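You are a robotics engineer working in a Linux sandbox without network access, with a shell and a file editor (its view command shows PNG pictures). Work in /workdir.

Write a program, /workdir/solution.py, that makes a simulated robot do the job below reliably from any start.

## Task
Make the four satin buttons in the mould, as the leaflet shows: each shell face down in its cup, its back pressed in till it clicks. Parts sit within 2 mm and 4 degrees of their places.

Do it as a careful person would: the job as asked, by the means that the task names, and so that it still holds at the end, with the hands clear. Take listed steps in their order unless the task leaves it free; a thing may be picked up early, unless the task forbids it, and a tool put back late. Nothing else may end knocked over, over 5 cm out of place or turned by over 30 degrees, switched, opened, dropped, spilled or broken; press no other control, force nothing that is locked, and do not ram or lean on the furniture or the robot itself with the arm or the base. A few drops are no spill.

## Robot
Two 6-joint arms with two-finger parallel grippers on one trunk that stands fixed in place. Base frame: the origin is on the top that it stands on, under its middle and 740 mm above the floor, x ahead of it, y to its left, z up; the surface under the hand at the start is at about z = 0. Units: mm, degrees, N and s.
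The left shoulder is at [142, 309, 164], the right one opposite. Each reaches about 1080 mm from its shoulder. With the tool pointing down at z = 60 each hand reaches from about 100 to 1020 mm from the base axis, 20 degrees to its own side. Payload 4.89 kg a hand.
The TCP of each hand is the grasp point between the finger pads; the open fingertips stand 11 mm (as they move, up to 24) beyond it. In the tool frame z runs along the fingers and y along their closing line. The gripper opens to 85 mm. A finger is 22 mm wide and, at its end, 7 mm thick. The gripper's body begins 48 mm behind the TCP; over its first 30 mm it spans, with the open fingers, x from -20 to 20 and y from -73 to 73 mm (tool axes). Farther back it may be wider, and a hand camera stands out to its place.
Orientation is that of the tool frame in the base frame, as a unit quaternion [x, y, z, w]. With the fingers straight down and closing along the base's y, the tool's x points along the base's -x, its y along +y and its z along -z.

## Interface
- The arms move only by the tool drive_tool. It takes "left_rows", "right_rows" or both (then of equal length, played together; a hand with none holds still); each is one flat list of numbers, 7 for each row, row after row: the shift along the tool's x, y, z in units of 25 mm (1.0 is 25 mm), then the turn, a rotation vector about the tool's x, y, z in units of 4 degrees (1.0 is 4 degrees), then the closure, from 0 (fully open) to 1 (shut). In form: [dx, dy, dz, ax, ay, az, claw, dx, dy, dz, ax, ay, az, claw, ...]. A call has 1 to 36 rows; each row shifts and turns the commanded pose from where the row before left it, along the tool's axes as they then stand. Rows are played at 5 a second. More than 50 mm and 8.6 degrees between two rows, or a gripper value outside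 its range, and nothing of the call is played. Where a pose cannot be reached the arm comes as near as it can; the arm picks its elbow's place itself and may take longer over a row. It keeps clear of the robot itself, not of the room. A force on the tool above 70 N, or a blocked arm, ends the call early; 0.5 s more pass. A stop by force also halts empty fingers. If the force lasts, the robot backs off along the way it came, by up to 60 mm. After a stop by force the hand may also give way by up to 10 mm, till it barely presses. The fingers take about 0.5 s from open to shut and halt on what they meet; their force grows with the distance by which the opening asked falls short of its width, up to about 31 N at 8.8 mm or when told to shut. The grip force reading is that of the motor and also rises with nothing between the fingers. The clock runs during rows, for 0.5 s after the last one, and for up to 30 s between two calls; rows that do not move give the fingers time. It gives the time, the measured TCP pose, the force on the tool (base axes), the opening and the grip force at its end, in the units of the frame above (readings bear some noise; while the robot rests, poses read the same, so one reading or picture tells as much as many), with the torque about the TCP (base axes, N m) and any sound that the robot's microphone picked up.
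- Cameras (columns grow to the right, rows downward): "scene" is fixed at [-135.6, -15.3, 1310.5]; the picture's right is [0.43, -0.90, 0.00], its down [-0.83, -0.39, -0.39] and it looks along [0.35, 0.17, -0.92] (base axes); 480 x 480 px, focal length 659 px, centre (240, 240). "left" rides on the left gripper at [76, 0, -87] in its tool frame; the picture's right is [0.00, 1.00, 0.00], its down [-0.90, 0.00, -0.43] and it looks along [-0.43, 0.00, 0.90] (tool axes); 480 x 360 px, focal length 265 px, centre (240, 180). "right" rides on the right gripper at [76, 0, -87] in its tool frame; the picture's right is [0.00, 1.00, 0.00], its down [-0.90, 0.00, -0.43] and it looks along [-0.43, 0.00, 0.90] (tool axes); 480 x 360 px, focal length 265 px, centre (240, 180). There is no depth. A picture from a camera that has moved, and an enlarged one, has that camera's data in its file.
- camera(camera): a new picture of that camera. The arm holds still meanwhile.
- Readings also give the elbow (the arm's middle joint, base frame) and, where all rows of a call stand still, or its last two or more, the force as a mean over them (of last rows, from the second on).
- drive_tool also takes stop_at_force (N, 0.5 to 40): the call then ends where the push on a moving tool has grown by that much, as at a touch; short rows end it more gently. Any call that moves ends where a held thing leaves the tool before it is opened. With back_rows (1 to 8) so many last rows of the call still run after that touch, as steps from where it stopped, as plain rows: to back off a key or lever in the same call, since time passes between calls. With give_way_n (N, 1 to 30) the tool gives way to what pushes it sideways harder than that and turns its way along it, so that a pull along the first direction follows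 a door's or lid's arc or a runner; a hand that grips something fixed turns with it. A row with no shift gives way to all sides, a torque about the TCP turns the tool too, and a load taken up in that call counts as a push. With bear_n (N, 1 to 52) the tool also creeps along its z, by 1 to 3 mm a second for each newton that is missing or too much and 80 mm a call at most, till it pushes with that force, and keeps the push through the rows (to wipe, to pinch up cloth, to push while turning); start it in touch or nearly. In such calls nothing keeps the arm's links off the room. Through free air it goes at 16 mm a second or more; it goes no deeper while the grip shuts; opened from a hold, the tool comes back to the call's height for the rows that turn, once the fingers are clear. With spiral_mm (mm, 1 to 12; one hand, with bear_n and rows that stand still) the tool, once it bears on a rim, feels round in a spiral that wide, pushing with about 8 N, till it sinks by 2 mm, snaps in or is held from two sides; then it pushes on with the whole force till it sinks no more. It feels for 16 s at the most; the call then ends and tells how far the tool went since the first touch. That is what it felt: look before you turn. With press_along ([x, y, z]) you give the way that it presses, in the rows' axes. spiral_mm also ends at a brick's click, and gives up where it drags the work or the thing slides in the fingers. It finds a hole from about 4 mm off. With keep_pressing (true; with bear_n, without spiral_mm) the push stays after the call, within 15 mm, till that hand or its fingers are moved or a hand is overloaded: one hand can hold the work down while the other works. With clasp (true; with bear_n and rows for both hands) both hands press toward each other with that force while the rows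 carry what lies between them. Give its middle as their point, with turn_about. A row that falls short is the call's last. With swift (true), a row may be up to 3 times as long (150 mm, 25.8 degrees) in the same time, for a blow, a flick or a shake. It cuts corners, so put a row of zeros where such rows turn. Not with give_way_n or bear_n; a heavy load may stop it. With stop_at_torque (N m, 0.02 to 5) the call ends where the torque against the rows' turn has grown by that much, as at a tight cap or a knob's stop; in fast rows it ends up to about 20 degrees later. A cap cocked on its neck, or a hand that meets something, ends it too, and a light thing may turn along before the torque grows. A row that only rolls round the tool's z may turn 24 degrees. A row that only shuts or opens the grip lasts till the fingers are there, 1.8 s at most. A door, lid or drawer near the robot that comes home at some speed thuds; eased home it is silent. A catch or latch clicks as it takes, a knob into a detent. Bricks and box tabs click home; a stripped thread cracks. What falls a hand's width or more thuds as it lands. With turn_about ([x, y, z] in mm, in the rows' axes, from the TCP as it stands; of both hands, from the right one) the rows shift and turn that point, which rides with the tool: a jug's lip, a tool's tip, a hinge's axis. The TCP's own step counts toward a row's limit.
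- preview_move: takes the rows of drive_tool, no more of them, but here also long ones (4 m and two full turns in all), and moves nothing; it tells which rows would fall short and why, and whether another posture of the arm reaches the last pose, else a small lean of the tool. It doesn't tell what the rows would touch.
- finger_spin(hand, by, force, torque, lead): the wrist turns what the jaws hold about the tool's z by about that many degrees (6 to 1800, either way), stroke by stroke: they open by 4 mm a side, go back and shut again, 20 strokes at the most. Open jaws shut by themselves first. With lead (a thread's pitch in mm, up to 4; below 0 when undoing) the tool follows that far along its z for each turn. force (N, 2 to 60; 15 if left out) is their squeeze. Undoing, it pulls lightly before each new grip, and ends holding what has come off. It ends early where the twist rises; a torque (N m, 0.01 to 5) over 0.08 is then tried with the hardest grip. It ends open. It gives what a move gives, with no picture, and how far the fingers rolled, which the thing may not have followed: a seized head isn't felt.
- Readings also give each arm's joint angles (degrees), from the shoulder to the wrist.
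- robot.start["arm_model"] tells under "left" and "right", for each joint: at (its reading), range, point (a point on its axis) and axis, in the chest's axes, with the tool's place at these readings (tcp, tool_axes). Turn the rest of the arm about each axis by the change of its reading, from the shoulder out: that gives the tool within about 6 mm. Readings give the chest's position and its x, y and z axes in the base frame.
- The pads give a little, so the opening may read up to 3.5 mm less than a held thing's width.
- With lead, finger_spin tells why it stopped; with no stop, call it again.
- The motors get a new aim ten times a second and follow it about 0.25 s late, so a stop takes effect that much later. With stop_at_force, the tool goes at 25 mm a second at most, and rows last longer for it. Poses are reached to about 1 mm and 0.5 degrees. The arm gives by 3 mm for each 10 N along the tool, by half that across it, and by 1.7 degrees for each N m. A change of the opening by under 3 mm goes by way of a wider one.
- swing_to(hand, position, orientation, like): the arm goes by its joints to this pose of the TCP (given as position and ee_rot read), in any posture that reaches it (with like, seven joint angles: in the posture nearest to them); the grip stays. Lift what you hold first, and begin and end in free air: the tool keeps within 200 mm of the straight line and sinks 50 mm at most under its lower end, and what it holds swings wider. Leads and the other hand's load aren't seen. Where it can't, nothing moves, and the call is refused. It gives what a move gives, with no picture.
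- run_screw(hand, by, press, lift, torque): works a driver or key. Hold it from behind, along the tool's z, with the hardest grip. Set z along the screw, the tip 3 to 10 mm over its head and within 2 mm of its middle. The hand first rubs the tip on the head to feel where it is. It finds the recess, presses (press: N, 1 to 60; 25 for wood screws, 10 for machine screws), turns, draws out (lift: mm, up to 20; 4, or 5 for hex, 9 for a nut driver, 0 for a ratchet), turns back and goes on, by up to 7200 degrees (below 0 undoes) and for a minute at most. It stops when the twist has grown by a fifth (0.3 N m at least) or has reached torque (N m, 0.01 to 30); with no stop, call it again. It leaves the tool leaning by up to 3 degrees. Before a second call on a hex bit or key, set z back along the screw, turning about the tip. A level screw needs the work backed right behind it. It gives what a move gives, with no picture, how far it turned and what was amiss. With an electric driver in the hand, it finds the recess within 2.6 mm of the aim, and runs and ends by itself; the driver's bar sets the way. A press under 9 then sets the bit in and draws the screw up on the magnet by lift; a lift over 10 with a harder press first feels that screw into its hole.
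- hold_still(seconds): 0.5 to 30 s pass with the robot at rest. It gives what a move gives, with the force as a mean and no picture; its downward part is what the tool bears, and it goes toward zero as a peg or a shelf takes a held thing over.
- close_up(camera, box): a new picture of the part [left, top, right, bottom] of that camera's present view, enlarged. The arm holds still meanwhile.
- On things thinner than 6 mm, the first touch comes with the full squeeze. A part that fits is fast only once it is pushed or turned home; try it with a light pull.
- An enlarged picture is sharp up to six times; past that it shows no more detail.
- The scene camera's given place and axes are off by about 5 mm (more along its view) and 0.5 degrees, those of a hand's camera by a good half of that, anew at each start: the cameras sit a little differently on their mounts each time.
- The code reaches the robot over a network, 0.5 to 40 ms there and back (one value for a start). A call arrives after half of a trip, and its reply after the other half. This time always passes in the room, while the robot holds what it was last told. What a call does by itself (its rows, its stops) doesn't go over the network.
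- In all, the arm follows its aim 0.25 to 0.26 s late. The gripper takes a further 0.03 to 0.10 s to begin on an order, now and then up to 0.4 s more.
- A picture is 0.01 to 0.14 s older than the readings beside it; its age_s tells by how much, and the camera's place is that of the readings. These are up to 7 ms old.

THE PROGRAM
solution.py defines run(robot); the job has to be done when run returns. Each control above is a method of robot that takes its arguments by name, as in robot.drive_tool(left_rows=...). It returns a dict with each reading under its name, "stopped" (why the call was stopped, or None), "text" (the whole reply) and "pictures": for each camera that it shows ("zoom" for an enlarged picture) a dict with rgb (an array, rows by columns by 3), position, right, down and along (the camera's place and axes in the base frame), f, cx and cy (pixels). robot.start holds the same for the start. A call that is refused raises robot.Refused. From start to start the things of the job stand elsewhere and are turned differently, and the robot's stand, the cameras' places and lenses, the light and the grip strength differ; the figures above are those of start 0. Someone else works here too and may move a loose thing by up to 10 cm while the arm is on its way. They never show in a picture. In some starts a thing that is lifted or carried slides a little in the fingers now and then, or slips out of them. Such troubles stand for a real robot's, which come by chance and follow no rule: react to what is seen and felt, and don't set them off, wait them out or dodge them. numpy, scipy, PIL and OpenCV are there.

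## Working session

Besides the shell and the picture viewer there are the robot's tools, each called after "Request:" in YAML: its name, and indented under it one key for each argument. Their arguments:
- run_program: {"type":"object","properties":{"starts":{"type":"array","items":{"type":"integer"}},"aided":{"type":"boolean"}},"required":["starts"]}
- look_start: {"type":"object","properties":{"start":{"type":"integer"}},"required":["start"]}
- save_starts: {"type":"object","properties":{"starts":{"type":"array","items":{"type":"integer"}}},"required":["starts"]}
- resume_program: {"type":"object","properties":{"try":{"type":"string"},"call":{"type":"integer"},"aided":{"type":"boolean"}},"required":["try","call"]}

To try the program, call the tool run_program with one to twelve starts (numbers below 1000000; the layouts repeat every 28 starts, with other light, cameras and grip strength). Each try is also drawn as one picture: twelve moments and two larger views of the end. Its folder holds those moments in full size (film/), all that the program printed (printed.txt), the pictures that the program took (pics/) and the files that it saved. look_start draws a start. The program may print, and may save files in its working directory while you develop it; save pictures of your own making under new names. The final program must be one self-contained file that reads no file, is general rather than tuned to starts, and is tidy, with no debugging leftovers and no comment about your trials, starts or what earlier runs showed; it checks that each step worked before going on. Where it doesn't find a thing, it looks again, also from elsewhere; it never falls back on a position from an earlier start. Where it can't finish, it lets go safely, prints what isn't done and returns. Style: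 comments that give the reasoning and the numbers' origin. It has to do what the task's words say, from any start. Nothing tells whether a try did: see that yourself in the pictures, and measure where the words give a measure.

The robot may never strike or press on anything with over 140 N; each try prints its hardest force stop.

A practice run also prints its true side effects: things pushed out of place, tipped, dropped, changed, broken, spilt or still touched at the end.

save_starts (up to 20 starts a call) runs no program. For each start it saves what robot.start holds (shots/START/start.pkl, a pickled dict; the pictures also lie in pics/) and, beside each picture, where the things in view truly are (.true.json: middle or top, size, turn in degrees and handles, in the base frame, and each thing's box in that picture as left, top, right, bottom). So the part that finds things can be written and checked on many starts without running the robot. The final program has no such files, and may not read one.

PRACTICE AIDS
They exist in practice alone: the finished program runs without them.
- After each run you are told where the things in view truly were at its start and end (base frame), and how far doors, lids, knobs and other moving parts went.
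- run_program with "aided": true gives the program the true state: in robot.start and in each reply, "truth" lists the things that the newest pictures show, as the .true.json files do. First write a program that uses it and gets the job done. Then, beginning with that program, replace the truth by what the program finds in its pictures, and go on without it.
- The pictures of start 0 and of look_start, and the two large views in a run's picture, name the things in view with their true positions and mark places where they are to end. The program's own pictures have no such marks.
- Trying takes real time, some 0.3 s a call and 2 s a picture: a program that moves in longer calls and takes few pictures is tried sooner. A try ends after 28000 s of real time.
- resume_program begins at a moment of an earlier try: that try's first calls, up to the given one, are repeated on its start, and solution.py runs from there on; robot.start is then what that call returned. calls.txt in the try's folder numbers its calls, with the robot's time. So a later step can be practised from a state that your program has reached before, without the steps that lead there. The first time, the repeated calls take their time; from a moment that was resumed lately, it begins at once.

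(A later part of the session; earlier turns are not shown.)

```bash
cd /workdir; for d in runs/028*; do echo == $d; grep -v "practice drop" $d/printed.txt | head -12 | cut -c1-200; grep "DROP\|retrieve\|gripped\|set down" $d/log.txt | cut -c1-170; done
```

```text
== runs/028_start83
Trouble: a large back is no longer where it was
Trouble: the fingers met something beside a large back
Trouble: a large back is no longer where it was
Trouble: the fingers met something beside a large back
Trouble: the fingers met something beside a large back
Not done, because the fingers met something beside a large back. Still to go in: large back, small back, small back.
[58] DROP large shell low [([-0.0, 3.0, 25.0], 8)]
[87] retrieve large shell [309.4 163.7  26. ] [('large shell', [309.0, 164.0, 25.0], 8)]
[98]  gripped 38.5 25.4
[123]  set down [224.95259561  71.69237001   0.        ] [('large shell', [224.0, 73.0, 6.0], 0)]
[177] DROP large shell path [([-86.0, -22.0, 6.0], 0)]
[239] DROP small shell path [([-0.0, 2.0, 25.0], 9)]
[266] retrieve small shell [310.2  40.   26. ] [('small shell', [310.0, 40.0, 25.0], 9)]
[276]  gripped 28.9 24.1
[301]  set down [225.2035744   31.69315739   0.        ] [('small shell', [225.0, 33.0, 6.0], 0)]
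[352] DROP small shell over [([2.0, 1.0, 25.0], 10)]
[378] retrieve small shell [312.5 -15.2  26. ] [('small shell', [313.0, -15.0, 25.0], 10)]
[388]  gripped 30.0 25.4
[413]  set down [225.4545532   -8.30605522   0.        ] [('small shell', [226.0, -8.0, 6.0], 0)]
[466] DROP large back low [([1.0, -1.0, 33.0], 0)]
[491] retrieve large back [310.4 159.7  26. ] [('large shell', [310.0, 160.0, 24.0], 0), ('largen back', [310.0, 160.0, 33.0], 0)]
[500]  gripped 12.0 30.3
[525]  set down [224.95259561  71.69237001   0.        ] [('largen back', [226.0, 72.0, 7.0], 0)]
[585] DROP large back low [([0.0, -0.0, 33.0], 0)]
[609] retrieve large back [309.8  96.3  26. ] [('large shell', [310.0, 96.0, 24.0], 0), ('largen back', [310.0, 96.0, 33.0], 0)]
[619]  gripped 12.4 29.4
[643]  set down [224.95259561  71.69237001   0.        ] [('large shell', [224.0, 71.0, 6.0], 0), ('largen back', [224.0, 71.0, 14.0], 0)]
== runs/028_start84
Trouble: a stray small shell could not be taken
Trouble: the right hand's move was stopped in row 3 (right hand): the held thing left the tool
Trouble: a stray small shell could not be taken
Trouble: a stray small shell could not be taken
Trouble: a stray small shell could not be taken
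Trouble: a stray small shell could not be taken
Trouble: a stray small shell could not be taken
Not done, because a stray small shell could not be taken. Still to go in: small shell, large back, large back, small back, small back.
[58] DROP large shell low [([3.0, 0.0, 25.0], 7)]
[92] retrieve large shell [313.  211.5  26. ] [('large shell', [313.0, 211.0, 25.0], 7)]
[102]  gripped 12.9 30.8
[123]  set down [225.0226428  242.02123466   0.        ] [('large shell', [220.0, 241.0, 6.0], 0)]
[179] DROP large shell low [([2.0, -3.0, 25.0], 8)]
[213] retrieve large shell [311.9 142.1  26. ] []
[223]  gripped 16.4 30.7
[243]  set down [225.0226428  242.02123466   0.        ] [('large shell', [223.0, 246.0, 6.0], 0)]
[298] DROP small shell path [([-26.0, -33.0, 24.0], 13)]
[334] retrieve small shell [283.9  54.4  26. ] [('small shell', [284.0, 55.0, 24.0], 13)]
[344]  gripped 0.0 26.9
[384] retrieve small shell [267.  66.  10.] [('small shell', [268.0, 66.0, 14.0], 63)]
[396]  gripped 10.8 16.7
[483] DROP small shell path [([22.0, 81.0, 22.0], 0)]
[509] retrieve small shell [331.9 114.1  26. ] [('small shell', [332.0, 114.0, 22.0], 0)]
[518]  gripped 0.1 29.7
[548] retrieve small shell [331.9 114.1  26. ] [('small shell', [332.0, 114.0, 22.0], 0)]
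[557]  gripped 0.0 29.2
[591] retrieve small shell [331.9 114.1  26. ] [('small shell', [332.0, 114.0, 22.0], 0)]
[600]  gripped 0.0 29.9
[633] retrieve small shell [331.9 114.1  26. ] [('small shell', [332.0, 114.0, 22.0], 0)]
[642]  gripped 0.1 29.9
[679] retrieve small shell [331.9 114.1  26. ] [('small shell', [332.0, 114.0, 22.0], 0)]
[688]  gripped 0.2 30.1
== runs/028_start85
Trouble: a large back is no longer where it was
Trouble: a large back is no longer where it was
Trouble: a large back is no longer where it was
Trouble: a large back is no longer where it was
Trouble: a large back is no longer where it was
Not done, because a large back is no longer where it was. Still to go in: large back, small back, small back.
[53] DROP large shell path [([3.0, -2.0, 25.0], 7)]
[82] retrieve large shell [313.1 209.7  26. ] [('large shell', [313.0, 209.0, 25.0], 7)]
[92]  gripped 8.1 30.6
[114]  set down [225.09059359 202.36884713   0.        ] [('large shell', [214.0, 205.0, 6.0], 0)]
[169] DROP large shell over [([-7.0, -2.0, 27.0], 14)]
[197] retrieve large shell [303.1 144.3  26. ] []
[207]  gripped 38.0 26.1
[232]  set down [225.06171215 162.36885756   0.        ] [('large shell', [224.0, 161.0, 6.0], 0)]
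[288] DROP small shell low [([4.0, 1.0, 25.0], 12)]
[320] retrieve small shell [313.   89.1  26. ] [('small shell', [314.0, 89.0, 25.0], 12)]
[330]  gripped 29.2 25.6
[355]  set down [225.00394929  82.36887841   0.        ] [('small shell', [224.0, 82.0, 6.0], 0)]
[427] DROP small shell low [([-0.0, -1.0, 24.0], 5)]
[461] retrieve small shell [309.3  33.1  26. ] [('small shell', [310.0, 33.0, 24.0], 5)]
[471]  gripped 29.2 24.9
[496]  set down [225.24946992  41.9136785    0.        ] [('small shell', [225.0, 41.0, 6.0], 0)]
[551] DROP large back path [([-15.0, -37.0, 30.0], 30)]
[584] retrieve large back [297.5 172.4  26. ] [('largen back', [295.0, 173.0, 30.0], 30)]
[593]  gripped 22.9 29.0
[616]  set down [224.74915114 161.9126355    0.        ] [('largen back', [225.0, 163.0, 7.0], 0)]
[675] DROP large back path [([0.0, -0.0, 34.0], 3)]
[707] retrieve large back [309.9 145.2  26. ] [('large shell', [310.0, 145.0, 24.0], 3), ('largen back', [310.0, 146.0, 34.0], 3)]
[716]  gripped 11.8 29.4
[739]  set down [224.74915114 161.9126355    0.        ] [('large shell', [224.0, 162.0, 6.0], 0), ('largen back', [224.0, 162.0, 14.0], 0)]
== runs/028_start86
Four buttons are made.
[54] DROP large shell over [([-1.0, 1.0, 24.0], 4)]
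[99] retrieve large shell [309.1 160.4  26. ] [('large shell', [309.0, 161.0, 24.0], 4)]
[109]  gripped 38.0 25.5
[134]  set down [225.06271356 152.17981884   0.        ] [('large shell', [225.0, 152.0, 6.0], 0)]
[191] DROP large shell low [([1.0, 3.0, 25.0], 8)]
[230] retrieve large shell [311.1  99.2  26. ] [('large shell', [311.0, 99.0, 25.0], 8)]
[240]  gripped 11.1 31.5
[261]  set down [225.04982949 112.17982092   0.        ] [('large shell', [225.0, 105.0, 6.0], 0)]
[316] DROP small shell low [([-2.0, 1.0, 25.0], 8)]
[345] retrieve small shell [309.1  39.   26. ] [('small shell', [308.0, 39.0, 25.0], 8)]
[355]  gripped 28.4 24.8
[380]  set down [225.02406136  32.17982507   0.        ] [('small shell', [224.0, 32.0, 6.0], 0)]
[432] DROP small shell path [([-30.0, 17.0, 23.0], 15)]
[463] retrieve small shell [ 2.79e+02 -1.00e-01  2.60e+01] [('small shell', [280.0, 1.0, 23.0], 15)]
[473]  gripped 3.3 26.5
[496]  set down [225.01117729  -7.82017286   0.        ] [('small shell', [222.0, 8.0, 6.0], 0)]
[547] DROP large back path [([8.0, -91.0, 30.0], 35)]
[589] retrieve large back [317.1  72.   26. ] [('large shell', [310.0, 96.0, 24.0], 0), ('largen back', [318.0, 69.0, 30.0], 35)]
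[598]  gripped 24.9 30.2
[621]  set down [225.03694542  72.17982299   0.        ] [('largen back', [227.0, 72.0, 7.0], 0)]
[681] DROP large back path [([-5.0, -0.0, 35.0], 13)]
[718] retrieve large back [304.1  96.2  26. ] [('large shell', [310.0, 96.0, 24.0], 0), ('largen back', [305.0, 96.0, 35.0], 13)]
[727]  gripped 12.1 32.6
[752]  set down [225.04982949 112.17982092   0.        ] [('largen back', [225.0, 112.0, 7.0], 0)]
[810] DROP small back low [([-0.0, -0.0, 33.0], 0)]
[833] retrieve small back [310.1  38.   26. ] [('small shell', [310.0, 38.0, 24.0], 0), ('smalln back', [310.0, 38.0, 33.0], 0)]
[842]  gripped 11.7 30.0
[868]  set down [225.02406136  32.17982507   0.        ] [('smalln back', [225.0, 33.0, 7.0], 0)]
[922] DROP small back path [([-0.0, 0.0, 33.0], 0)]
[944] retrieve small back [310.  -15.1  26. ] [('small shell', [310.0, -16.0, 24.0], 0), ('smalln back', [310.0, -16.0, 33.0], 0)]
[953]  gripped 12.3 29.9
[978]  set down [225.01117729  -7.82017286   0.        ] [('smalln back', [225.0, -8.0, 7.0], 0)]
```

```bash
cd /workdir; ls; ls src dev runs | head -80; wc -l src/*
```

```text
dev
pics
runs
shots
solution.py
src
src_v1
start0
view
dev:
build.sh
common.py
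core.py
debug.py
drops.py
e1.py
e10.py
e11.py
e2.py
e3.py
e4.py
e5.py
e6.py
e7.py
e8.py
e9.py
ed.py
lib0.py
lib1.py
m1.py
m2.py
m3.py
ov.py
r10.py
r9.py
sheet.py
stat.py
t1.py
t2.py
t3.py
t4.py
t5.py
t6.py
t7.py
vis.py

runs:
002_start1
004_start6
005_start6
006_start6
007_start6
008_start6
009_start6
010_start6
011_start56
011_start57
011_start58
011_start59
011_start60
011_start61
011_start62
011_start63
011_start64
011_start65
011_start66
011_start67
012_start68
013_start68
014_start68
015_start69
015_start70
015_start71
015_start72
015_start73
015_start74
016_start71
017_start75
017_start76
017_start77
017_start78
017_start79
017_start80
017_start81
017_start82
018_start75
018_start81
019_start75
019_start81
  107 src/a_head.py
  126 src/b_view.py
  206 src/c_find.py
  183 src/d_plan.py
  146 src/e_hand.py
  387 src/f_job.py
 1155 total
```

```bash
cd /workdir; cat src/a_head.py src/b_view.py
```

```text
"""Make four satin-covered buttons in the mould, in the order of the leaflet:
two large shells, two small shells, two large backs, two small backs.

Units are mm, degrees and N, in the base frame. A pose is (x, y, z, yaw) of a
hand that points straight down. At yaw 0 it closes along y and its camera is on
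the robot's side.
"""

import itertools
from collections import Counter
from dataclasses import dataclass, field

import cv2
import numpy as np
from scipy import ndimage, optimize
from scipy.spatial.transform import Rotation


# --- The things of the job ---------------------------------------------------
# Heights were felt with the fingertips, profiles measured in close-up pictures.

BOARD_TOP = 16.0
CUP_FLOOR = 18.0
CUP_RIM = 24.0
SHELL_HEIGHT = 11.0
BACK_HEIGHT = 14.0
BUTTON_TOP = CUP_FLOOR + SHELL_HEIGHT   # a shell's rim, and flush with it the disc of its back
SHANK_RADIUS = 6.0
MOULD_HALF_SIZE = (135.0, 33.0)     # the board with the tabs that screw it down


@dataclass(frozen=True)
class Kind:
    """A round thing. Rings are (radius, height over its foot) about its axis."""
    name: str
    radius: float
    colour: str
    outline: tuple              # the rings that make its silhouette
    inner: tuple = ()           # rings that show inside the silhouette
    top: float = 0.0            # height of its rim or disc over its foot
    width: float = 0.0          # where the fingers take it
    tip_height: float = 0.0     # of the fingertips over its foot, when they do
    grip: float = 0.0           # the opening that is asked for then
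    press_opening: float = 0.0  # at which both fingertips bear on its top
    press_force: float = 0.0

    @property
    def seat(self):
        """The height of its foot once it is in the mould."""
        return BUTTON_TOP - self.top


def shell_kind(name, radius, colour):
    # Satin clings to a pad's edge that digs into it. So the pads cover the whole
    # side, and squeeze with a third of their force. The shell then hangs 2 mm
    # deep in its cup when the fingertips reach the cup's rim.
    return Kind(name, radius, colour, outline=((radius, 3.0), (radius, 9.8), (radius - 1.0, SHELL_HEIGHT)),
                inner=((radius - 5.2, 7.0),), top=SHELL_HEIGHT, width=2 * radius, tip_height=2.3,
                grip=2 * radius - 4, press_opening=2 * radius - 12, press_force=10.0)


def back_kind(name, radius):
    # Taken by the shank, with the fingertips just clear of the disc, and as firmly
    # as can be: it is pressed in from there, with about twice the force of its click.
    # The disc's side mirrors the mat, so it is its top edge that shows.
    return Kind(name, radius, "metal", outline=((radius - 0.1, 3.3), (SHANK_RADIUS - 0.3, BACK_HEIGHT - 1.0)),
                top=4.0, width=2 * SHANK_RADIUS, tip_height=5.5,
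                grip=0.0, press_opening=2 * SHANK_RADIUS + 6, press_force=25.0)


def cup_kind(name, radius):
    return Kind(name, radius, "blue", outline=((radius, 0.5), (radius, 5.7)))


LARGE_SHELL, SMALL_SHELL = shell_kind("large shell", 19.0, "black"), shell_kind("small shell", 14.5, "ivory")
LARGE_BACK, SMALL_BACK = back_kind("large back", 16.5), back_kind("small back", 12.0)
LARGE_CUP, SMALL_CUP = cup_kind("large cup", 24.5), cup_kind("small cup", 20.0)
SHELL_FOR = {LARGE_CUP: LARGE_SHELL, SMALL_CUP: SMALL_SHELL}
BACK_FOR = {LARGE_CUP: LARGE_BACK, SMALL_CUP: SMALL_BACK}
SHELLS, BACKS = tuple(SHELL_FOR.values()), tuple(BACK_FOR.values())


@dataclass(eq=False)
class Thing:
    kind: Kind
    foot: np.ndarray        # middle of its underside
    holds: list = field(default_factory=list)   # for a cup: the kinds now in it


class Stuck(Exception):
    """A step that could not be done."""


def unit(degrees):
    angle = np.radians(degrees)
    return np.stack([np.cos(angle), np.sin(angle)], -1)


def bearing(vector):
    return np.degrees(np.arctan2(vector[..., 1], vector[..., 0]))


def distance(a, b):
    """Distance as seen from above."""
    return float(np.hypot(a[0] - b[0], a[1] - b[1]))


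# --- Measuring in pictures ---------------------------------------------------

def fingertips(opening):
    """How far the fingertips stand beyond the TCP; felt on the table."""
    return float(np.interp(opening, [0, 13, 30, 38, 47, 60, 85],
                           [23.9, 24.3, 23.7, 22.8, 21.5, 19.0, 10.9]))


class View:
    """A picture from a hand's camera. `gripper` is the TCP, the tool's axes and
    the opening at that moment. `mount` is the camera's place from the TCP and
    the error of its given axes (mm and degrees, both in those axes)."""

    def __init__(self, picture, gripper, mount):
        self.picture, self.gripper = picture, gripper
        axes = np.column_stack([picture["right"], picture["down"], picture["along"]])
        self.origin = gripper[0] + axes @ mount[:3]
        self.axes = axes @ Rotation.from_rotvec(mount[3:], degrees=True).as_matrix()
        self.centre = np.array([picture["cx"], picture["cy"]])
        self.size = np.array(picture["rgb"].shape[1::-1])

    def pixels(self, points):
        local = (points - self.origin) @ self.axes
        return self.centre + self.picture["f"] * local[..., :2] / np.maximum(local[..., 2:], 1.0)

    def on_plane(self, pixels, z):
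        rays = ((pixels - self.centre) / self.picture["f"]) @ self.axes[:, :2].T + self.axes[:, 2]
        return self.origin + rays * (z - self.origin[2]) / rays[..., 2:]

    def mm_per_pixel(self, point):
        return float(np.linalg.norm(point - self.origin)) / self.picture["f"]

    def shows(self, points):
        """Which points lie in the picture and not behind the fingers."""
        pixels = self.pixels(points)
        shown = np.all((pixels > 1) & (pixels < self.size - 1), axis=-1)
        tcp, axes, opening = self.gripper
        eye, points = (self.origin - tcp) @ axes, (points - tcp) @ axes
        # Follow each ray through slices of the fingers, from their tips back.
        # The pad is 22 by 7 mm; farther back the links spread to both sides.
        for back in (-1, 2, 5, 8, 12, 16, 20, 25, 30, 36, 43, 50, 58):
            share = (fingertips(opening) - back - eye[2]) / np.maximum(points[..., 2] - eye[2], 1.0)
            x, y = (np.abs(eye[k] + share * (points[..., k] - eye[k])) for k in (0, 1))
            shown &= ~((share < 1) & (x < 13 + np.clip(back - 30, 0, 8))
                       & (y > opening / 2 - 1.5 - max(back - 43, 0))
                       & (y < opening / 2 + 10 + 0.7 * max(back - 8, 0)))
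        return shown

    def colours(self, blur):
        """Log colours as (lightness, red - green, blue - green). In log terms
        a shadow or the exposure changes the first of them alone."""
        rgb = cv2.GaussianBlur(self.picture["rgb"].astype(np.float32), (0, 0), blur)
        red, green, blue = np.moveaxis(np.log(rgb + 10.0), -1, 0)
        return np.dstack([(red + green + blue) / 3, red - green, blue - green])

    def sample(self, image, points):
        # Pixel (0, 0) covers the square from 0 to 1, hence the half.
        pixels = (self.pixels(points) - 0.5).astype(np.float32)
        grid = pixels.reshape(-1, pixels.shape[-2], 2)
        values = cv2.remap(image, grid, None, cv2.INTER_LINEAR, borderMode=cv2.BORDER_REPLICATE)
        return values.reshape(points.shape[:-1] + (-1,))


SPOKES = np.pad(unit(np.arange(0.0, 360.0, 5.0)), ((0, 0), (0, 1)))
UP = np.array([0.0, 0.0, 1.0])
# Hue counts more than lightness, so that a thing's edge wins over that of its shadow.
HUE_WEIGHTS = np.float32([1.0, 3.0, 3.0])


def edge_points(view, kind, foot):
    """Where a thing's edges lie, from its foot, and their outward directions."""
    radii, heights = np.array(kind.outline).T
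    # Along each spoke the silhouette belongs to the ring that looks farthest out.
    reach = (SPOKES @ (foot - view.origin))[:, None] + radii
    ring = np.argmax(reach / (view.origin[2] - foot[2] - heights), axis=1)
    points = [SPOKES * radii[ring, None] + UP * heights[ring, None]]
    points += [SPOKES * radius + UP * height for radius, height in kind.inner]
    return np.vstack(points), np.tile(SPOKES, (len(points), 1))


def edge_strength(view, colours, points, outward, half_step):
    """Colour change across the points."""
    change = (view.sample(colours, points + half_step * outward)
              - view.sample(colours, points - half_step * outward))
    return np.linalg.norm(change * HUE_WEIGHTS, axis=-1)


def fit(view, kind, guess, search):
    """Find a thing of known shape and height within `search` mm of a guess.

    Returns its foot, and the share of its edge points at which the picture
    bears it out.
    """
    pixel = view.mm_per_pixel(guess)
    colours = view.colours(max(0.6, 0.15 / pixel))
    points, outward = edge_points(view, kind, guess)
    seen = view.shows(guess + points)
    if seen.sum() < 8:
        return guess, 0.0
    points, outward = points[seen], outward[seen]

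    # Roughly: the shift at which most points meet an edge, however strong.
    half_step = max(0.45, pixel)
    steps = np.arange(-search, search + 0.01, half_step)
    shifts = np.stack(np.meshgrid(steps, steps, [0.0]), -1).reshape(-1, 3)
    strength = edge_strength(view, colours, guess + shifts[:, None] + points, outward, half_step)
    foot = guess + shifts[np.argmax(np.mean(strength / (strength + 0.2), axis=1))]

    # Finely: least squares on the sharpest change along each spoke. The thing may
    # look a little too large or small; that must not pull its middle to one side.
    half_step = max(0.2, 0.7 * pixel)
    offsets = np.linspace(-4, 4, 33) * half_step
    effects = np.column_stack([outward[:, :2], np.ones(len(outward))])
    for _ in range(2):
        lines = foot + points + offsets[:, None, None] * outward
        strength = edge_strength(view, colours, lines, outward, half_step)
        misses, sharp = offsets[strength.argmax(axis=0)], strength.max(axis=0) > 0.06
        change = np.zeros(3)
        for width in (4, 3, 2, 1.5, 1, 1, 1):
            rest = (misses - effects @ change) / half_step
            weighted = effects.T * sharp / (1 + (rest / width) ** 2) ** 2
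            change = np.linalg.solve(weighted @ effects + np.diag([0.05, 0.05, 3.0]), weighted @ misses)
        foot = foot + np.append(change[:2], 0.0)
    return foot, float(np.mean(sharp & (np.abs(rest) < 1.5)))
```

```bash
cd /workdir; cat src/c_find.py
```

```text
# --- Finding things ----------------------------------------------------------

CELL = 2.0      # about one pixel of a picture from the survey height
# The work area as a grid: from the robot to past the leaflet, between the arms' bases and a little more.
GRID = np.stack(np.meshgrid(np.arange(0, 640, CELL), np.arange(-340, 640, CELL), [0.0]), -1)[:, :, 0]
GREY_FROM_MAT = np.array([0.15, 0.04])  # paper and bare metal are this much redder and bluer than the mat


def grey_of(views):
    """The hue that grey has for this camera in this light. Most of the work area is bare mat."""
    points = GRID[::5, ::5]
    hues = [view.sample(view.colours(1.0), points)[view.shows(points)][:, 1:] for view in views]
    return np.median(np.vstack(hues), axis=0) + GREY_FROM_MAT


def find_cups(views, grey):
    """Four blue discs in a row, the two large ones first; or nothing."""
    discs = []
    points = GRID + (CUP_RIM - 3) * UP
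    for view in views:
        hue = view.sample(view.colours(0.7), points)[..., 1:] - grey
        shown = view.shows(points)
        labels, count = ndimage.label(ndimage.binary_fill_holes(hue[..., 1] - hue[..., 0] > 0.35) | ~shown)
        for label in range(1, count + 1):
            patch = points[labels == label]
            middle, radius = patch.mean(axis=0), CELL * np.sqrt(len(patch) / np.pi)
            is_round = np.linalg.norm(patch - middle, axis=1).max() < radius + 5
            if is_round and 17 < radius < 29 and all(distance(middle, other) > 20 for other, _ in discs):
                discs.append((middle, radius))
    for row in itertools.permutations(discs, 4):
        middles, radii = map(np.array, zip(*row))
        gaps = np.linalg.norm(np.diff(middles, axis=0), axis=1)
        straight = gaps.sum() - distance(middles[0], middles[-1]) < 2
        if straight and np.all((gaps > 45) & (gaps < 80)) and radii[:2].min() > radii[2:].max():
            return [Thing(kind, np.append(middle[:2], BOARD_TOP))
                    for kind, middle in zip((LARGE_CUP, LARGE_CUP, SMALL_CUP, SMALL_CUP), middles)]
    return []


@dataclass
class Leaflet:
    """An A3 card that leans back from its front edge onto a stand."""
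    front: np.ndarray       # middle of the front edge
    heading: float          # direction in which it leans
    HALF_WIDTH, DEPTH, TOP_BACK, HEIGHT = 210.0, 195.0, 135.0, 265.0

    def gap(self, points):
        line = points[..., :2] - self.front
        back, aside = line @ unit(self.heading), np.abs(line @ unit(self.heading + 90)) - self.HALF_WIDTH
        slope = np.arctan2(self.HEIGHT, self.TOP_BACK)
        before = points[..., 2] * np.cos(slope) - back * np.sin(slope)
        around = np.maximum.reduce([before, back - self.DEPTH, points[..., 2] - self.HEIGHT])
        both = (around > 0) & (aside > 0)
        return np.where(both, np.hypot(around, aside), np.maximum(around, aside))

    def hides(self, view, point):
        return self.gap(np.linspace(view.origin, point, 100)).min() < 3

    @classmethod
    def border(cls, places, inset):
        """Points along the card's front and sides, so far inside its edges,
        for each place (x and y of the front edge's middle, heading)."""
        side = cls.HALF_WIDTH - inset
        aside, up = np.array([(a, inset) for a in np.linspace(-side, side, 14)]
                             + [(a, b) for a in (-side, side) for b in np.linspace(25, 150, 5)]).T
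        up = up / np.hypot(cls.TOP_BACK, cls.HEIGHT)
        level = (places[:, None, :2] + aside[:, None] * unit(places[:, None, 2] + 90)
                 + cls.TOP_BACK * up[:, None] * unit(places[:, None, 2]))
        return np.dstack([level, np.broadcast_to(cls.HEIGHT * up, level.shape[:2])])


def find_leaflet(views, grey):
    """The place at which the card's outline has paper inside it and none outside."""
    papers = []
    for view in views:
        pixels = np.stack(np.meshgrid(*map(np.arange, view.size)), -1) + 0.5
        paper = np.linalg.norm(view.colours(1.0)[..., 1:] - grey, axis=-1) < 0.07
        paper = np.where(view.shows(view.on_plane(pixels, 0.0)), paper, np.nan).astype(np.float32)
        papers.append(np.pad(paper[1:-1, 1:-1], 1, constant_values=np.nan))

    def best(middle, spread, step, inset):
        axes = [np.arange(m - s, m + s + 0.01, d) for m, s, d in zip(middle, spread, step)]
        places = np.stack(np.meshgrid(*axes), -1).reshape(-1, 3)
        inside, outside = Leaflet.border(places, inset), Leaflet.border(places, -inset)
        contrast = np.array([(view.sample(paper, inside) - view.sample(paper, outside))[..., 0]
                             for view, paper in zip(views, papers)])
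        score = (np.nansum(contrast, axis=0) / np.maximum(np.isfinite(contrast).sum(axis=0), 1)).mean(axis=1)
        return places[score.argmax()], score.max()

    place, score = best((460, 120, 0), (160, 400, 36), (10, 20, 4), 12.0)
    place, _ = best(place, (14, 24, 4), (2, 3, 1), 4.0)
    return Leaflet(place[:2], place[2]) if score > 0.4 else None


def round_spots(view, grey, least):
    """Places where a patch of a part's size and hue lies by itself, the best
    first. A part in plain view scores about 0.9."""
    points = GRID + 5 * UP
    red, blue = np.moveaxis(view.sample(view.colours(0.7), points)[..., 1:] - grey, -1, 0)
    # Black, metal and ivory pass; the mat, the wood, the cups and yellow card don't.
    plain = ((np.abs(red) < 0.1) & (blue > -0.3) & (blue < 0.15)).astype(np.float32)
    spread = CELL * np.hypot(*np.mgrid[-14:15, -14:15])
    score = 0.0
    for part in SHELLS + BACKS:
        disc, ring = spread < part.radius - 1, np.abs(spread - part.radius - 5) < 2
        score = np.maximum(score, cv2.filter2D(plain, -1, disc / disc.sum() - ring / ring.sum()))
    score = ndimage.gaussian_filter(score, 1.0)
    peaks = (score == ndimage.maximum_filter(score, 13)) & (score > least)
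    spots = GRID[peaks][np.argsort(-score[peaks])]
    return [spot for spot in spots if view.shows(spot + 22 * SPOKES).mean() > 0.9]


def coloured_like(kind, view, grey):
    """An image that is 1 where the picture has this kind's colour."""
    lightness, red, blue = np.moveaxis(view.colours(1.0) - np.append(0.0, grey), -1, 0)
    # Black satin is darker than the mat, the wood and the cups; the other parts are lighter.
    # Ivory has 0.08 or more less blue than grey has, metal no less.
    neutral = (np.abs(red) < 0.09) & (blue > -0.3) & (blue < 0.15)
    dark = lightness < np.median(lightness[~neutral] if (~neutral).any() else lightness) - 0.1
    match = {"black": dark, "ivory": ~dark & (blue < -0.04), "metal": ~dark & (blue >= -0.04)}[kind.colour]
    return (neutral & match).astype(np.float32)


def measure(view, grey, kind, guess, search):
    """The foot of a part of this kind that lies level near a guess, or None.
    A part in plain view bears out 0.6 or more of its edge points."""
    foot, share = fit(view, kind, guess, search)
    rim = foot + (kind.radius - 1.3) * SPOKES + kind.top * UP
    coloured = view.sample(coloured_like(kind, view, grey), rim)[view.shows(rim)]
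    return foot if share > 0.5 and coloured.sum() > 0.4 * len(coloured) else None


def identify(view, grey, guess, search):
    """The part that lies near a guess, or None."""
    # Largest first: the rings inside a part can pass for a smaller one.
    for kind in sorted(SHELLS + BACKS, key=lambda kind: -kind.radius):
        foot = measure(view, grey, kind, guess, search)
        if foot is not None:
            return Thing(kind, foot)
    return None


def best_match(view, grey, kind, place, known):
    """How well the picture shows a rim of this kind's colour and size within 40 mm
    of a place, and where. That also finds a part that lies askew or on others."""
    steps = np.arange(-65.0, 66.0)
    points = place + np.stack(np.meshgrid(steps, steps, [0.0]), -1)[:, :, 0]
    counted = view.shows(points)
    for part in known:
        if part.kind.colour == kind.colour:
            middle = view.on_plane(view.pixels(part.foot + part.kind.top * UP), place[2])
            counted &= np.linalg.norm(points - middle, axis=-1) > part.kind.radius + 1
    coloured = view.sample(coloured_like(kind, view, grey), points)[..., 0] * counted
    spread = np.hypot(*np.mgrid[-25:26, -25:26]) - kind.radius
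    rim, around = np.abs(spread + 3) < 2, np.abs(spread - 4) < 2
    score = ndimage.gaussian_filter(cv2.filter2D(coloured, -1, rim / rim.sum() - around / around.sum()), 1.5)
    score[np.linalg.norm(points - place, axis=-1) > 40] = 0.0
    return float(score.max()), points.reshape(-1, 3)[score.argmax()]


def hues_around(view, grey, place, radius):
    """Red and blue, from grey, all over a disc; nothing unless the whole of it shows."""
    points = place + np.linspace(0.2, 1.0, 5)[:, None, None] * radius * SPOKES
    return (view.sample(view.colours(1.0), points)[..., 1:] - grey).T if view.shows(points).all() else None


def is_bare(view, grey, place):
    hues = hues_around(view, grey, place, 30.0)
    return hues is not None and np.mean(np.linalg.norm(hues.T + GREY_FROM_MAT, axis=-1) < 0.09) > 0.97


def is_empty(view, grey, cup):
    hues = hues_around(view, grey, np.append(cup.foot[:2], CUP_RIM), 10.0)
    return hues is not None and np.mean(hues[1] - hues[0] > 0.35) > 0.9


def calibrate(views, cups, given):
    """The camera's true mount and the cups' places, such that all views agree.
    Views from opposite sides and from two heights tell the two apart."""
    mount, feet = given, np.array([cup.foot for cup in cups])
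    usual = np.array([3.0, 3.0, 3.0, 0.3, 0.3, 0.3])    # the mount's error as the manual gives it
    rim = (CUP_RIM - BOARD_TOP) * UP
    for search in (10.0, 3.0):
        sightings = []
        for view in views:
            view = View(view.picture, view.gripper, mount)
            for index, cup in enumerate(cups):
                foot, share = fit(view, cup.kind, feet[index], search)
                if share > 0.6 and view.shows(foot + cup.kind.radius * SPOKES).mean() > 0.7:
                    sightings.append((view, index, view.pixels(foot + rim)))
        if len(sightings) < 10:
            return None

        def misses(unknown):
            places = unknown[6:].reshape(-1, 2)
            seen = [View(view.picture, view.gripper, unknown[:6]).on_plane(pixel, CUP_RIM)[:2] - places[index]
                    for view, index, pixel in sightings]
            return np.concatenate(seen + [0.2 * (unknown[:6] - given) / usual])

        result = optimize.least_squares(misses, np.append(mount, feet[:, :2]), loss="soft_l1", f_scale=0.3)
        mount, feet[:, :2] = result.x[:6], result.x[6:].reshape(-1, 2)
    scatter = np.sqrt(np.mean(result.fun[:-6] ** 2))
    dbg("calibrated", len(sightings), round(scatter, 2), mount.round(2), feet[:, :2].round(1).tolist())
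    return (mount, feet) if scatter < 0.5 else None
```

```bash
cd /workdir; cat src/d_plan.py src/e_hand.py
```

```text
# --- Keeping clear -----------------------------------------------------------

TRAVEL_Z = 76.0     # a carried part then passes 7 mm or more over a finished button
HIGH_Z = 400.0      # over all that stands on the tables; the leaflets reach 300
WRIST_RANGE = 168.0     # the last joint stops at 175 degrees
SIDE = {"left": 1.0, "right": -1.0}


def closure_for(opening):
    """The closure that gives this opening; read off the gripper."""
    return float(np.interp(opening, [0, 13.3, 21.3, 29.9, 38.2, 47.2, 60.2, 85],
                           [1.0, 0.85, 0.75, 0.65, 0.55, 0.45, 0.3, 0.0]))


def tool_axes(yaw):
    cos, sin = unit(yaw)
    return np.array([[-cos, -sin, 0.0], [-sin, cos, 0.0], [0.0, 0.0, -1.0]])


def to_segment(points, a, b):
    a, line = np.asarray(a, float), np.subtract(b, a)
    share = np.clip((points - a) @ line / (line @ line), 0, 1)
    return np.linalg.norm(points - a - share[..., None] * line, axis=-1)


def to_box(points, middle, heading, half_size):
    along = unit(heading)
    local = points - middle
    local = np.stack([local[..., :2] @ along, local[..., :2] @ [-along[1], along[0]], local[..., 2]], -1)
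    outside = np.abs(local) - half_size
    return np.linalg.norm(np.maximum(outside, 0), axis=-1) + np.minimum(outside.max(axis=-1), 0)


class Arm:
    """An arm as a chain of balls, with its lengths taken from the arm model."""

    def __init__(self, name, model, chest):
        base, shoulder, _, elbow, wrist_1, wrist_2, wrist_3 = np.array(model["point"]) + chest
        across = np.array(model["axis"][1])

        def in_plane(line):
            return float(np.linalg.norm(line - (line @ across) * across))

        self.side, self.base = SIDE[name], base
        self.forearm_out = abs((wrist_1 - base) @ across)
        self.hand_out = abs((wrist_3 - base) @ across)
        self.upper, self.fore = in_plane(elbow - shoulder), in_plane(wrist_1 - elbow)
        self.hand_ahead = distance(wrist_3, wrist_2)
        self.wrist_height = wrist_2[2] - chest[2] - model["tcp"][2]

    def heading(self, places):
        """Where the arm points when its hand is at these places."""
        line = places[..., :2] - self.base[:2]
        reach = np.maximum(np.linalg.norm(line, axis=-1), self.hand_out)
        return bearing(line) + self.side * np.degrees(np.arcsin(self.hand_out / reach))

    def yaws(self, place):
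        """The ways in which the hand can be turned there."""
        return self.heading(place) + np.arange(-150, 151, 15)

    def balls(self, poses, opening):
        """Middles and radii of the balls at each pose, and whether it is in reach."""
        heading = self.heading(poses)
        ahead = np.pad(unit(heading), ((0, 0), (0, 1)))
        inward = np.pad(unit(heading - 90 * self.side), ((0, 0), (0, 1)))
        wrist_3 = poses[:, :3] + self.wrist_height * UP
        wrist_2 = wrist_3 - self.hand_ahead * ahead
        wrist_1 = wrist_2 - (self.hand_out - self.forearm_out) * inward
        root = self.base + self.forearm_out * inward
        out, rise = np.sum((wrist_1 - root) * ahead, axis=1), wrist_1[:, 2] - root[:, 2]
        span = np.hypot(out, rise)
        fold = (self.upper ** 2 + span ** 2 - self.fore ** 2) / (2 * self.upper * span)
        lift = np.arctan2(rise, out) + np.arccos(np.clip(fold, -1, 1))
        elbow = root + self.upper * (np.cos(lift)[:, None] * ahead + np.sin(lift)[:, None] * UP)
        # At its limit of 164 degrees the elbow leaves a span of 120 mm.
        in_reach = ((out > 0) & (span > 135) & (span < self.upper + self.fore - 15)
                    & (np.abs(poses[:, 3] - heading) < WRIST_RANGE))

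        # The links' and housings' radii are measured in pictures of the robot.
        links = [(wrist_1, elbow, 45, 6), (wrist_1 - 20 * inward, wrist_2, 44, 4),
                 (wrist_2 - 20 * ahead, wrist_3, 44, 3), (wrist_3 + 20 * UP, poses[:, :3] + 95 * UP, 44, 4)]
        middles = [a + share * (b - a) for a, b, _, count in links for share in np.linspace(0, 1, count)]
        radii = [radius for _, _, radius, count in links for _ in range(count)]

        # Camera, knuckles, pads and fingertips, as x, y, z in the tool frame and radius.
        half, tip = opening / 2, fingertips(opening)
        gripper = [(76, 0, -95, 28), (50, 0, -115, 25)]
        for y in (-1, 1):
            gripper += [(0, y * 52, -65, 23), (0, y * (half + 20), -32, 20), (0, y * (half + 7), tip - 24, 13),
                        (-6, y * (half + 4), tip - 6, 6), (6, y * (half + 4), tip - 6, 6)]
        x_axis = np.pad(-unit(poses[:, 3]), ((0, 0), (0, 1)))
        y_axis = np.pad(unit(poses[:, 3] + 90), ((0, 0), (0, 1)))
        middles += [poses[:, :3] + x * x_axis + y * y_axis - z * UP for x, y, z, _ in gripper]
        radii += [ball[3] for ball in gripper]
        return np.stack(middles, 1), np.array(radii, float), in_reach


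class Table:
    """What stands where, and which ways are clear."""

    def __init__(self, arms):
        self.arms = arms
        self.leaflet = None
        self.cups = []
        self.parts = []

    def mould(self):
        """The middle of the mould and the direction of its row of cups."""
        first, last = self.cups[0].foot, self.cups[-1].foot
        return (first + last)[:2] / 2, float(bearing(first - last))

    def beside_mould(self, points):
        middle, heading = self.mould()
        return to_box(points * (1, 1, 0), (*middle, 0), heading, (*MOULD_HALF_SIZE, np.inf))

    def steps_left(self):
        """In the leaflet's order: all shells and then all backs, the large ones first."""
        return [(cup, kinds[cup.kind]) for kinds in (SHELL_FOR, BACK_FOR) for cup in self.cups
                if kinds[cup.kind] not in cup.holds]

    def missing(self):
        """The kinds of part that are neither in the mould nor known to lie somewhere."""
        wanted = Counter(kind for _, kind in self.steps_left())
        return list(wanted - Counter(part.kind for part in self.parts))

    def all_parts(self):
        return self.parts + [Thing(kind, np.append(cup.foot[:2], kind.seat))
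                             for cup in self.cups for kind in cup.holds]

    def height_under(self, place, yaw, opening):
        """The top of the mould, and of its shells, under fingers that close at a place."""
        x, y = np.meshgrid(np.linspace(-13, 13, 5), np.linspace(-1, 1, 15) * (opening / 2 + 9))
        points = place + np.stack([x, y, 0 * x], -1) @ tool_axes(yaw).T
        heights = [BOARD_TOP if self.beside_mould(points).min() < 0 else 0.0]
        for cup in self.cups:
            gap = np.linalg.norm(points[..., :2] - cup.foot[:2], axis=-1).min()
            heights += [CUP_RIM] * int(gap < cup.kind.radius)
            heights += [BUTTON_TOP for kind in cup.holds if gap < kind.radius]
        return max(heights)

    def clearance(self, arm, poses, opening, but=None):
        """Room to spare at each pose, beyond a margin: 10 mm from the leaflet,
        which tips easily, 20 mm from the arms' bases and 2 mm from the low things."""
        points, radii, in_reach = arm.balls(poses, opening)
        # The mast between the arms: its foot, its bracket and its leaning pole. These
        # shapes are generous: preview_move objects only from 35 mm inside them.
        mast = np.minimum.reduce([to_segment(points, (0, 0, 0), (0, 0, 45)) - 48,
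                                  to_box(points, (-5, 0, 90), 0, (87, 27, 12)),
                                  to_segment(points, (6, 0, 100), (-190, 0, 800)) - 18])
        gaps = [radii + 0.3 * (mast - radii + 30)]
        gaps += [to_segment(points, other.base * (1, 1, 0), other.base + 15 * UP) - 88
                 for other in self.arms.values()]
        if self.leaflet:
            gaps.append(self.leaflet.gap(points) - 10)
        if self.cups:
            middle, heading = self.mould()
            gaps.append(to_box(points, (*middle, 0), heading, (*MOULD_HALF_SIZE, BOARD_TOP)) - 2)
        for part in self.parts:
            if part is not but:
                aside = np.linalg.norm(points[..., :2] - part.foot[:2], axis=-1) - part.kind.radius
                gaps.append(np.maximum(aside, points[..., 2] - part.foot[2] - BACK_HEIGHT) - 2)
        return np.where(in_reach, (np.minimum.reduce(gaps) - radii).min(axis=1), -np.inf)

    def way_clearance(self, arm, poses, opening, but=None):
        legs = [np.linspace(a, b, 2 + int(np.abs(b - a).max() / 12)) for a, b in zip(poses, poses[1:])]
        return float(self.clearance(arm, np.vstack(legs), opening, but).min())

    def route(self, arm, start, goal, opening):
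        """Waypoints to the goal: straight on if that is clear, else round by
        the nearest place from which it is, and turning the hand there."""
        ends = self.clearance(arm, np.array([start, goal]), opening).min()
        enough = min(ends, 8.0) - 2.0
        if self.way_clearance(arm, [start, goal], opening) >= enough:
            return [goal]
        places = [start[:2], goal[:2]] + [(x, y) for x in range(150, 401, 50) for y in range(-200, 501, 50)]
        height = max(start[2], goal[2])
        for place in sorted(places, key=lambda place: distance(place, start) + distance(place, goal)):
            way = [np.array([*place, height, start[3]]), np.array([*place, height, goal[3]]), goal]
            if self.way_clearance(arm, [start] + way, opening) >= enough:
                return way
        return None


# --- One hand ----------------------------------------------------------------

ROW_MM, ROW_DEGREES, ROWS_A_CALL = 45.0, 8.0, 36    # just within drive_tool's limits
TOUCH = 4.0     # well above the force reading's noise of about 0.5 N


class Hand:
    """An arm with its gripper and camera. It always points straight down."""

    def __init__(self, robot, name):
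        self.robot, self.name, self.reading = robot, name, robot.start
        self.arm = Arm(name, robot.start["arm_model"][name], np.array(robot.start["chest position"]))
        self.opening = 85.0         # as asked; `width` is what the fingers read
        picture = robot.start["pictures"][name]
        place = [(picture["position"] - self.position) @ picture[key] for key in ("right", "down", "along")]
        self.mount, self.calibrated = np.append(place, np.zeros(3)), False
        self.grey = None
        self.clicked = False
        # The robot adds each row to the pose it was last told, so that pose is tracked.
        self.aim = np.zeros(4)
        self.aim = self.pose
        self.first_axes = self.axes

    @property
    def position(self):
        return np.array(self.reading[self.name + "_position"])

    @property
    def axes(self):
        return Rotation.from_quat(self.reading[self.name + "_ee_rot"]).as_matrix()

    @property
    def pose(self):
        turned = bearing(-self.axes[:, 0]) - self.aim[3]
        return np.append(self.position, self.aim[3] + (turned + 180) % 360 - 180)

    @property
    def width(self):
        return self.reading[self.name + "_grip_width"]

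    @property
    def holding(self):
        return self.width > self.opening + 1.8

    @property
    def push(self):
        """How hard the hand presses down."""
        return self.reading[self.name + "_wrist_force"][2]

    def rows(self, start, goal, row_mm=ROW_MM, row_degrees=ROW_DEGREES):
        span = goal - start
        count = 1 + int(max(np.linalg.norm(span[:3]) / row_mm, abs(span[3]) / row_degrees))
        step = span / count
        return [[*step[:3] @ tool_axes(start[3] + k * step[3]) / 25, 0.0, 0.0, -step[3] / 4,
                 closure_for(self.opening)] for k in range(count)]

    def as_argument(self, rows):
        return {self.name + "_rows": [float(value) for row in rows for value in row]}

    def play(self, rows, **stops):
        self.reading = self.robot.drive_tool(**self.as_argument(rows), **stops)
        sounds = [line for line in self.reading["text"].splitlines() if line.startswith("heard")]
        self.clicked |= any("snap" in line or "click" in line for line in sounds)
        return not self.reading["stopped"]

    def move(self, *way, row_mm=ROW_MM, **stops):
        """Go through these poses. False if the robot ended the move early."""
        poses = np.array([self.aim, *way], float)
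        rows = [row for a, b in zip(poses, poses[1:]) for row in self.rows(a, b, row_mm)]
        # The arm follows late and a picture is up to 0.14 s old: let it come to rest.
        rows += [[0.0] * 6 + [closure_for(self.opening)]] * 2
        # A stop can leave the hand leaning; less than a degree is the arm's own play.
        lean = Rotation.from_matrix(self.axes.T @ tool_axes(self.pose[3])).as_rotvec(degrees=True)[:2]
        if np.linalg.norm(lean) > 1.0:
            rows[0][3:5] = np.clip(lean, -2, 2) / 4
        for first in range(0, len(rows), ROWS_A_CALL):
            if not self.play(rows[first:first + ROWS_A_CALL], **stops):
                self.aim = self.pose
                return False
        # Rounding adds up over many calls, so the tracked pose is drawn toward the measured one.
        self.aim = poses[-1].copy()
        self.aim += (self.pose - self.aim) / 4
        return True

    def travel(self, *way, row_mm=ROW_MM):
        """A move that should meet nothing."""
        if not self.move(*way, row_mm=row_mm):
            raise Stuck(f"the {self.name} hand's move was {self.reading['stopped'].split(';')[0]}")

    def can_follow(self, *way):
        poses = np.array([self.aim, *way], float)
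        rows = [row for a, b in zip(poses, poses[1:]) for row in self.rows(a, b, 300.0, 60.0)]
        return "fall short" not in self.robot.preview_move(**self.as_argument(rows))["text"]

    def rise(self):
        if self.aim[2] < TRAVEL_Z - 3:
            self.travel((*self.aim[:2], TRAVEL_Z, self.aim[3]), row_mm=15.0)

    def set_opening(self, opening):
        self.opening = opening
        self.move(self.aim)

    def release(self, opening):
        """Let go bit by bit: a light part follows a finger that leaves it quickly."""
        self.play([[0.0] * 6 + [closure_for(self.width + gap)] for gap in (-4, -2, 0, 2, 4)])
        self.set_opening(opening)

    def lower(self, place, step):
        """Bring the TCP down to a place; True if it touches something first.
        The joints' play lets one long move stray by 2 mm, so it goes in short
        steps, each of which takes back half of the miss that the readings show."""
        for _ in range(40):
            miss = place - self.position
            if miss[2] > -0.6:
                break
            shift = (*miss[:2] / 2, max(miss[2], -step), 0.0)
            if not self.move(self.aim + shift, row_mm=step + 1, stop_at_force=TOUCH) or self.push > TOUCH:
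                return True
        return False

    def press(self, force):
        """Go on down till the push has grown to this force; False if it doesn't."""
        # The arm itself gives by 0.3 mm for each newton. Slow rows keep the overshoot to some 4 N.
        return not self.move(self.aim - (0, 0, 8 + 0.3 * force, 0), row_mm=1.0, stop_at_force=force)

    def view(self, picture):
        return View(picture, (self.position, self.axes, self.width), self.mount)

    def look(self):
        return self.view(self.robot.camera(camera=self.name)["pictures"][self.name])

    def outlook(self):
        """The geometry of the camera's present view, without a new picture."""
        first = self.robot.start["pictures"][self.name]
        turn = self.axes @ self.first_axes.T
        return self.view({**first, **{key: turn @ first[key] for key in ("right", "down", "along")}})

    def look_at(self, point, radius):
        """A close-up of so many mm round a point; six times is the sharpest."""
        view = self.outlook()
        half = np.clip(radius / view.mm_per_pixel(point), 30, 179) * np.array([4 / 3, 1])
        middle = np.clip(view.pixels(point), half, view.size - half)
        box = [int(value) for value in np.concatenate([middle - half, middle + half])]
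        return self.view(self.robot.close_up(camera=self.name, box=box)["pictures"]["zoom"])
```

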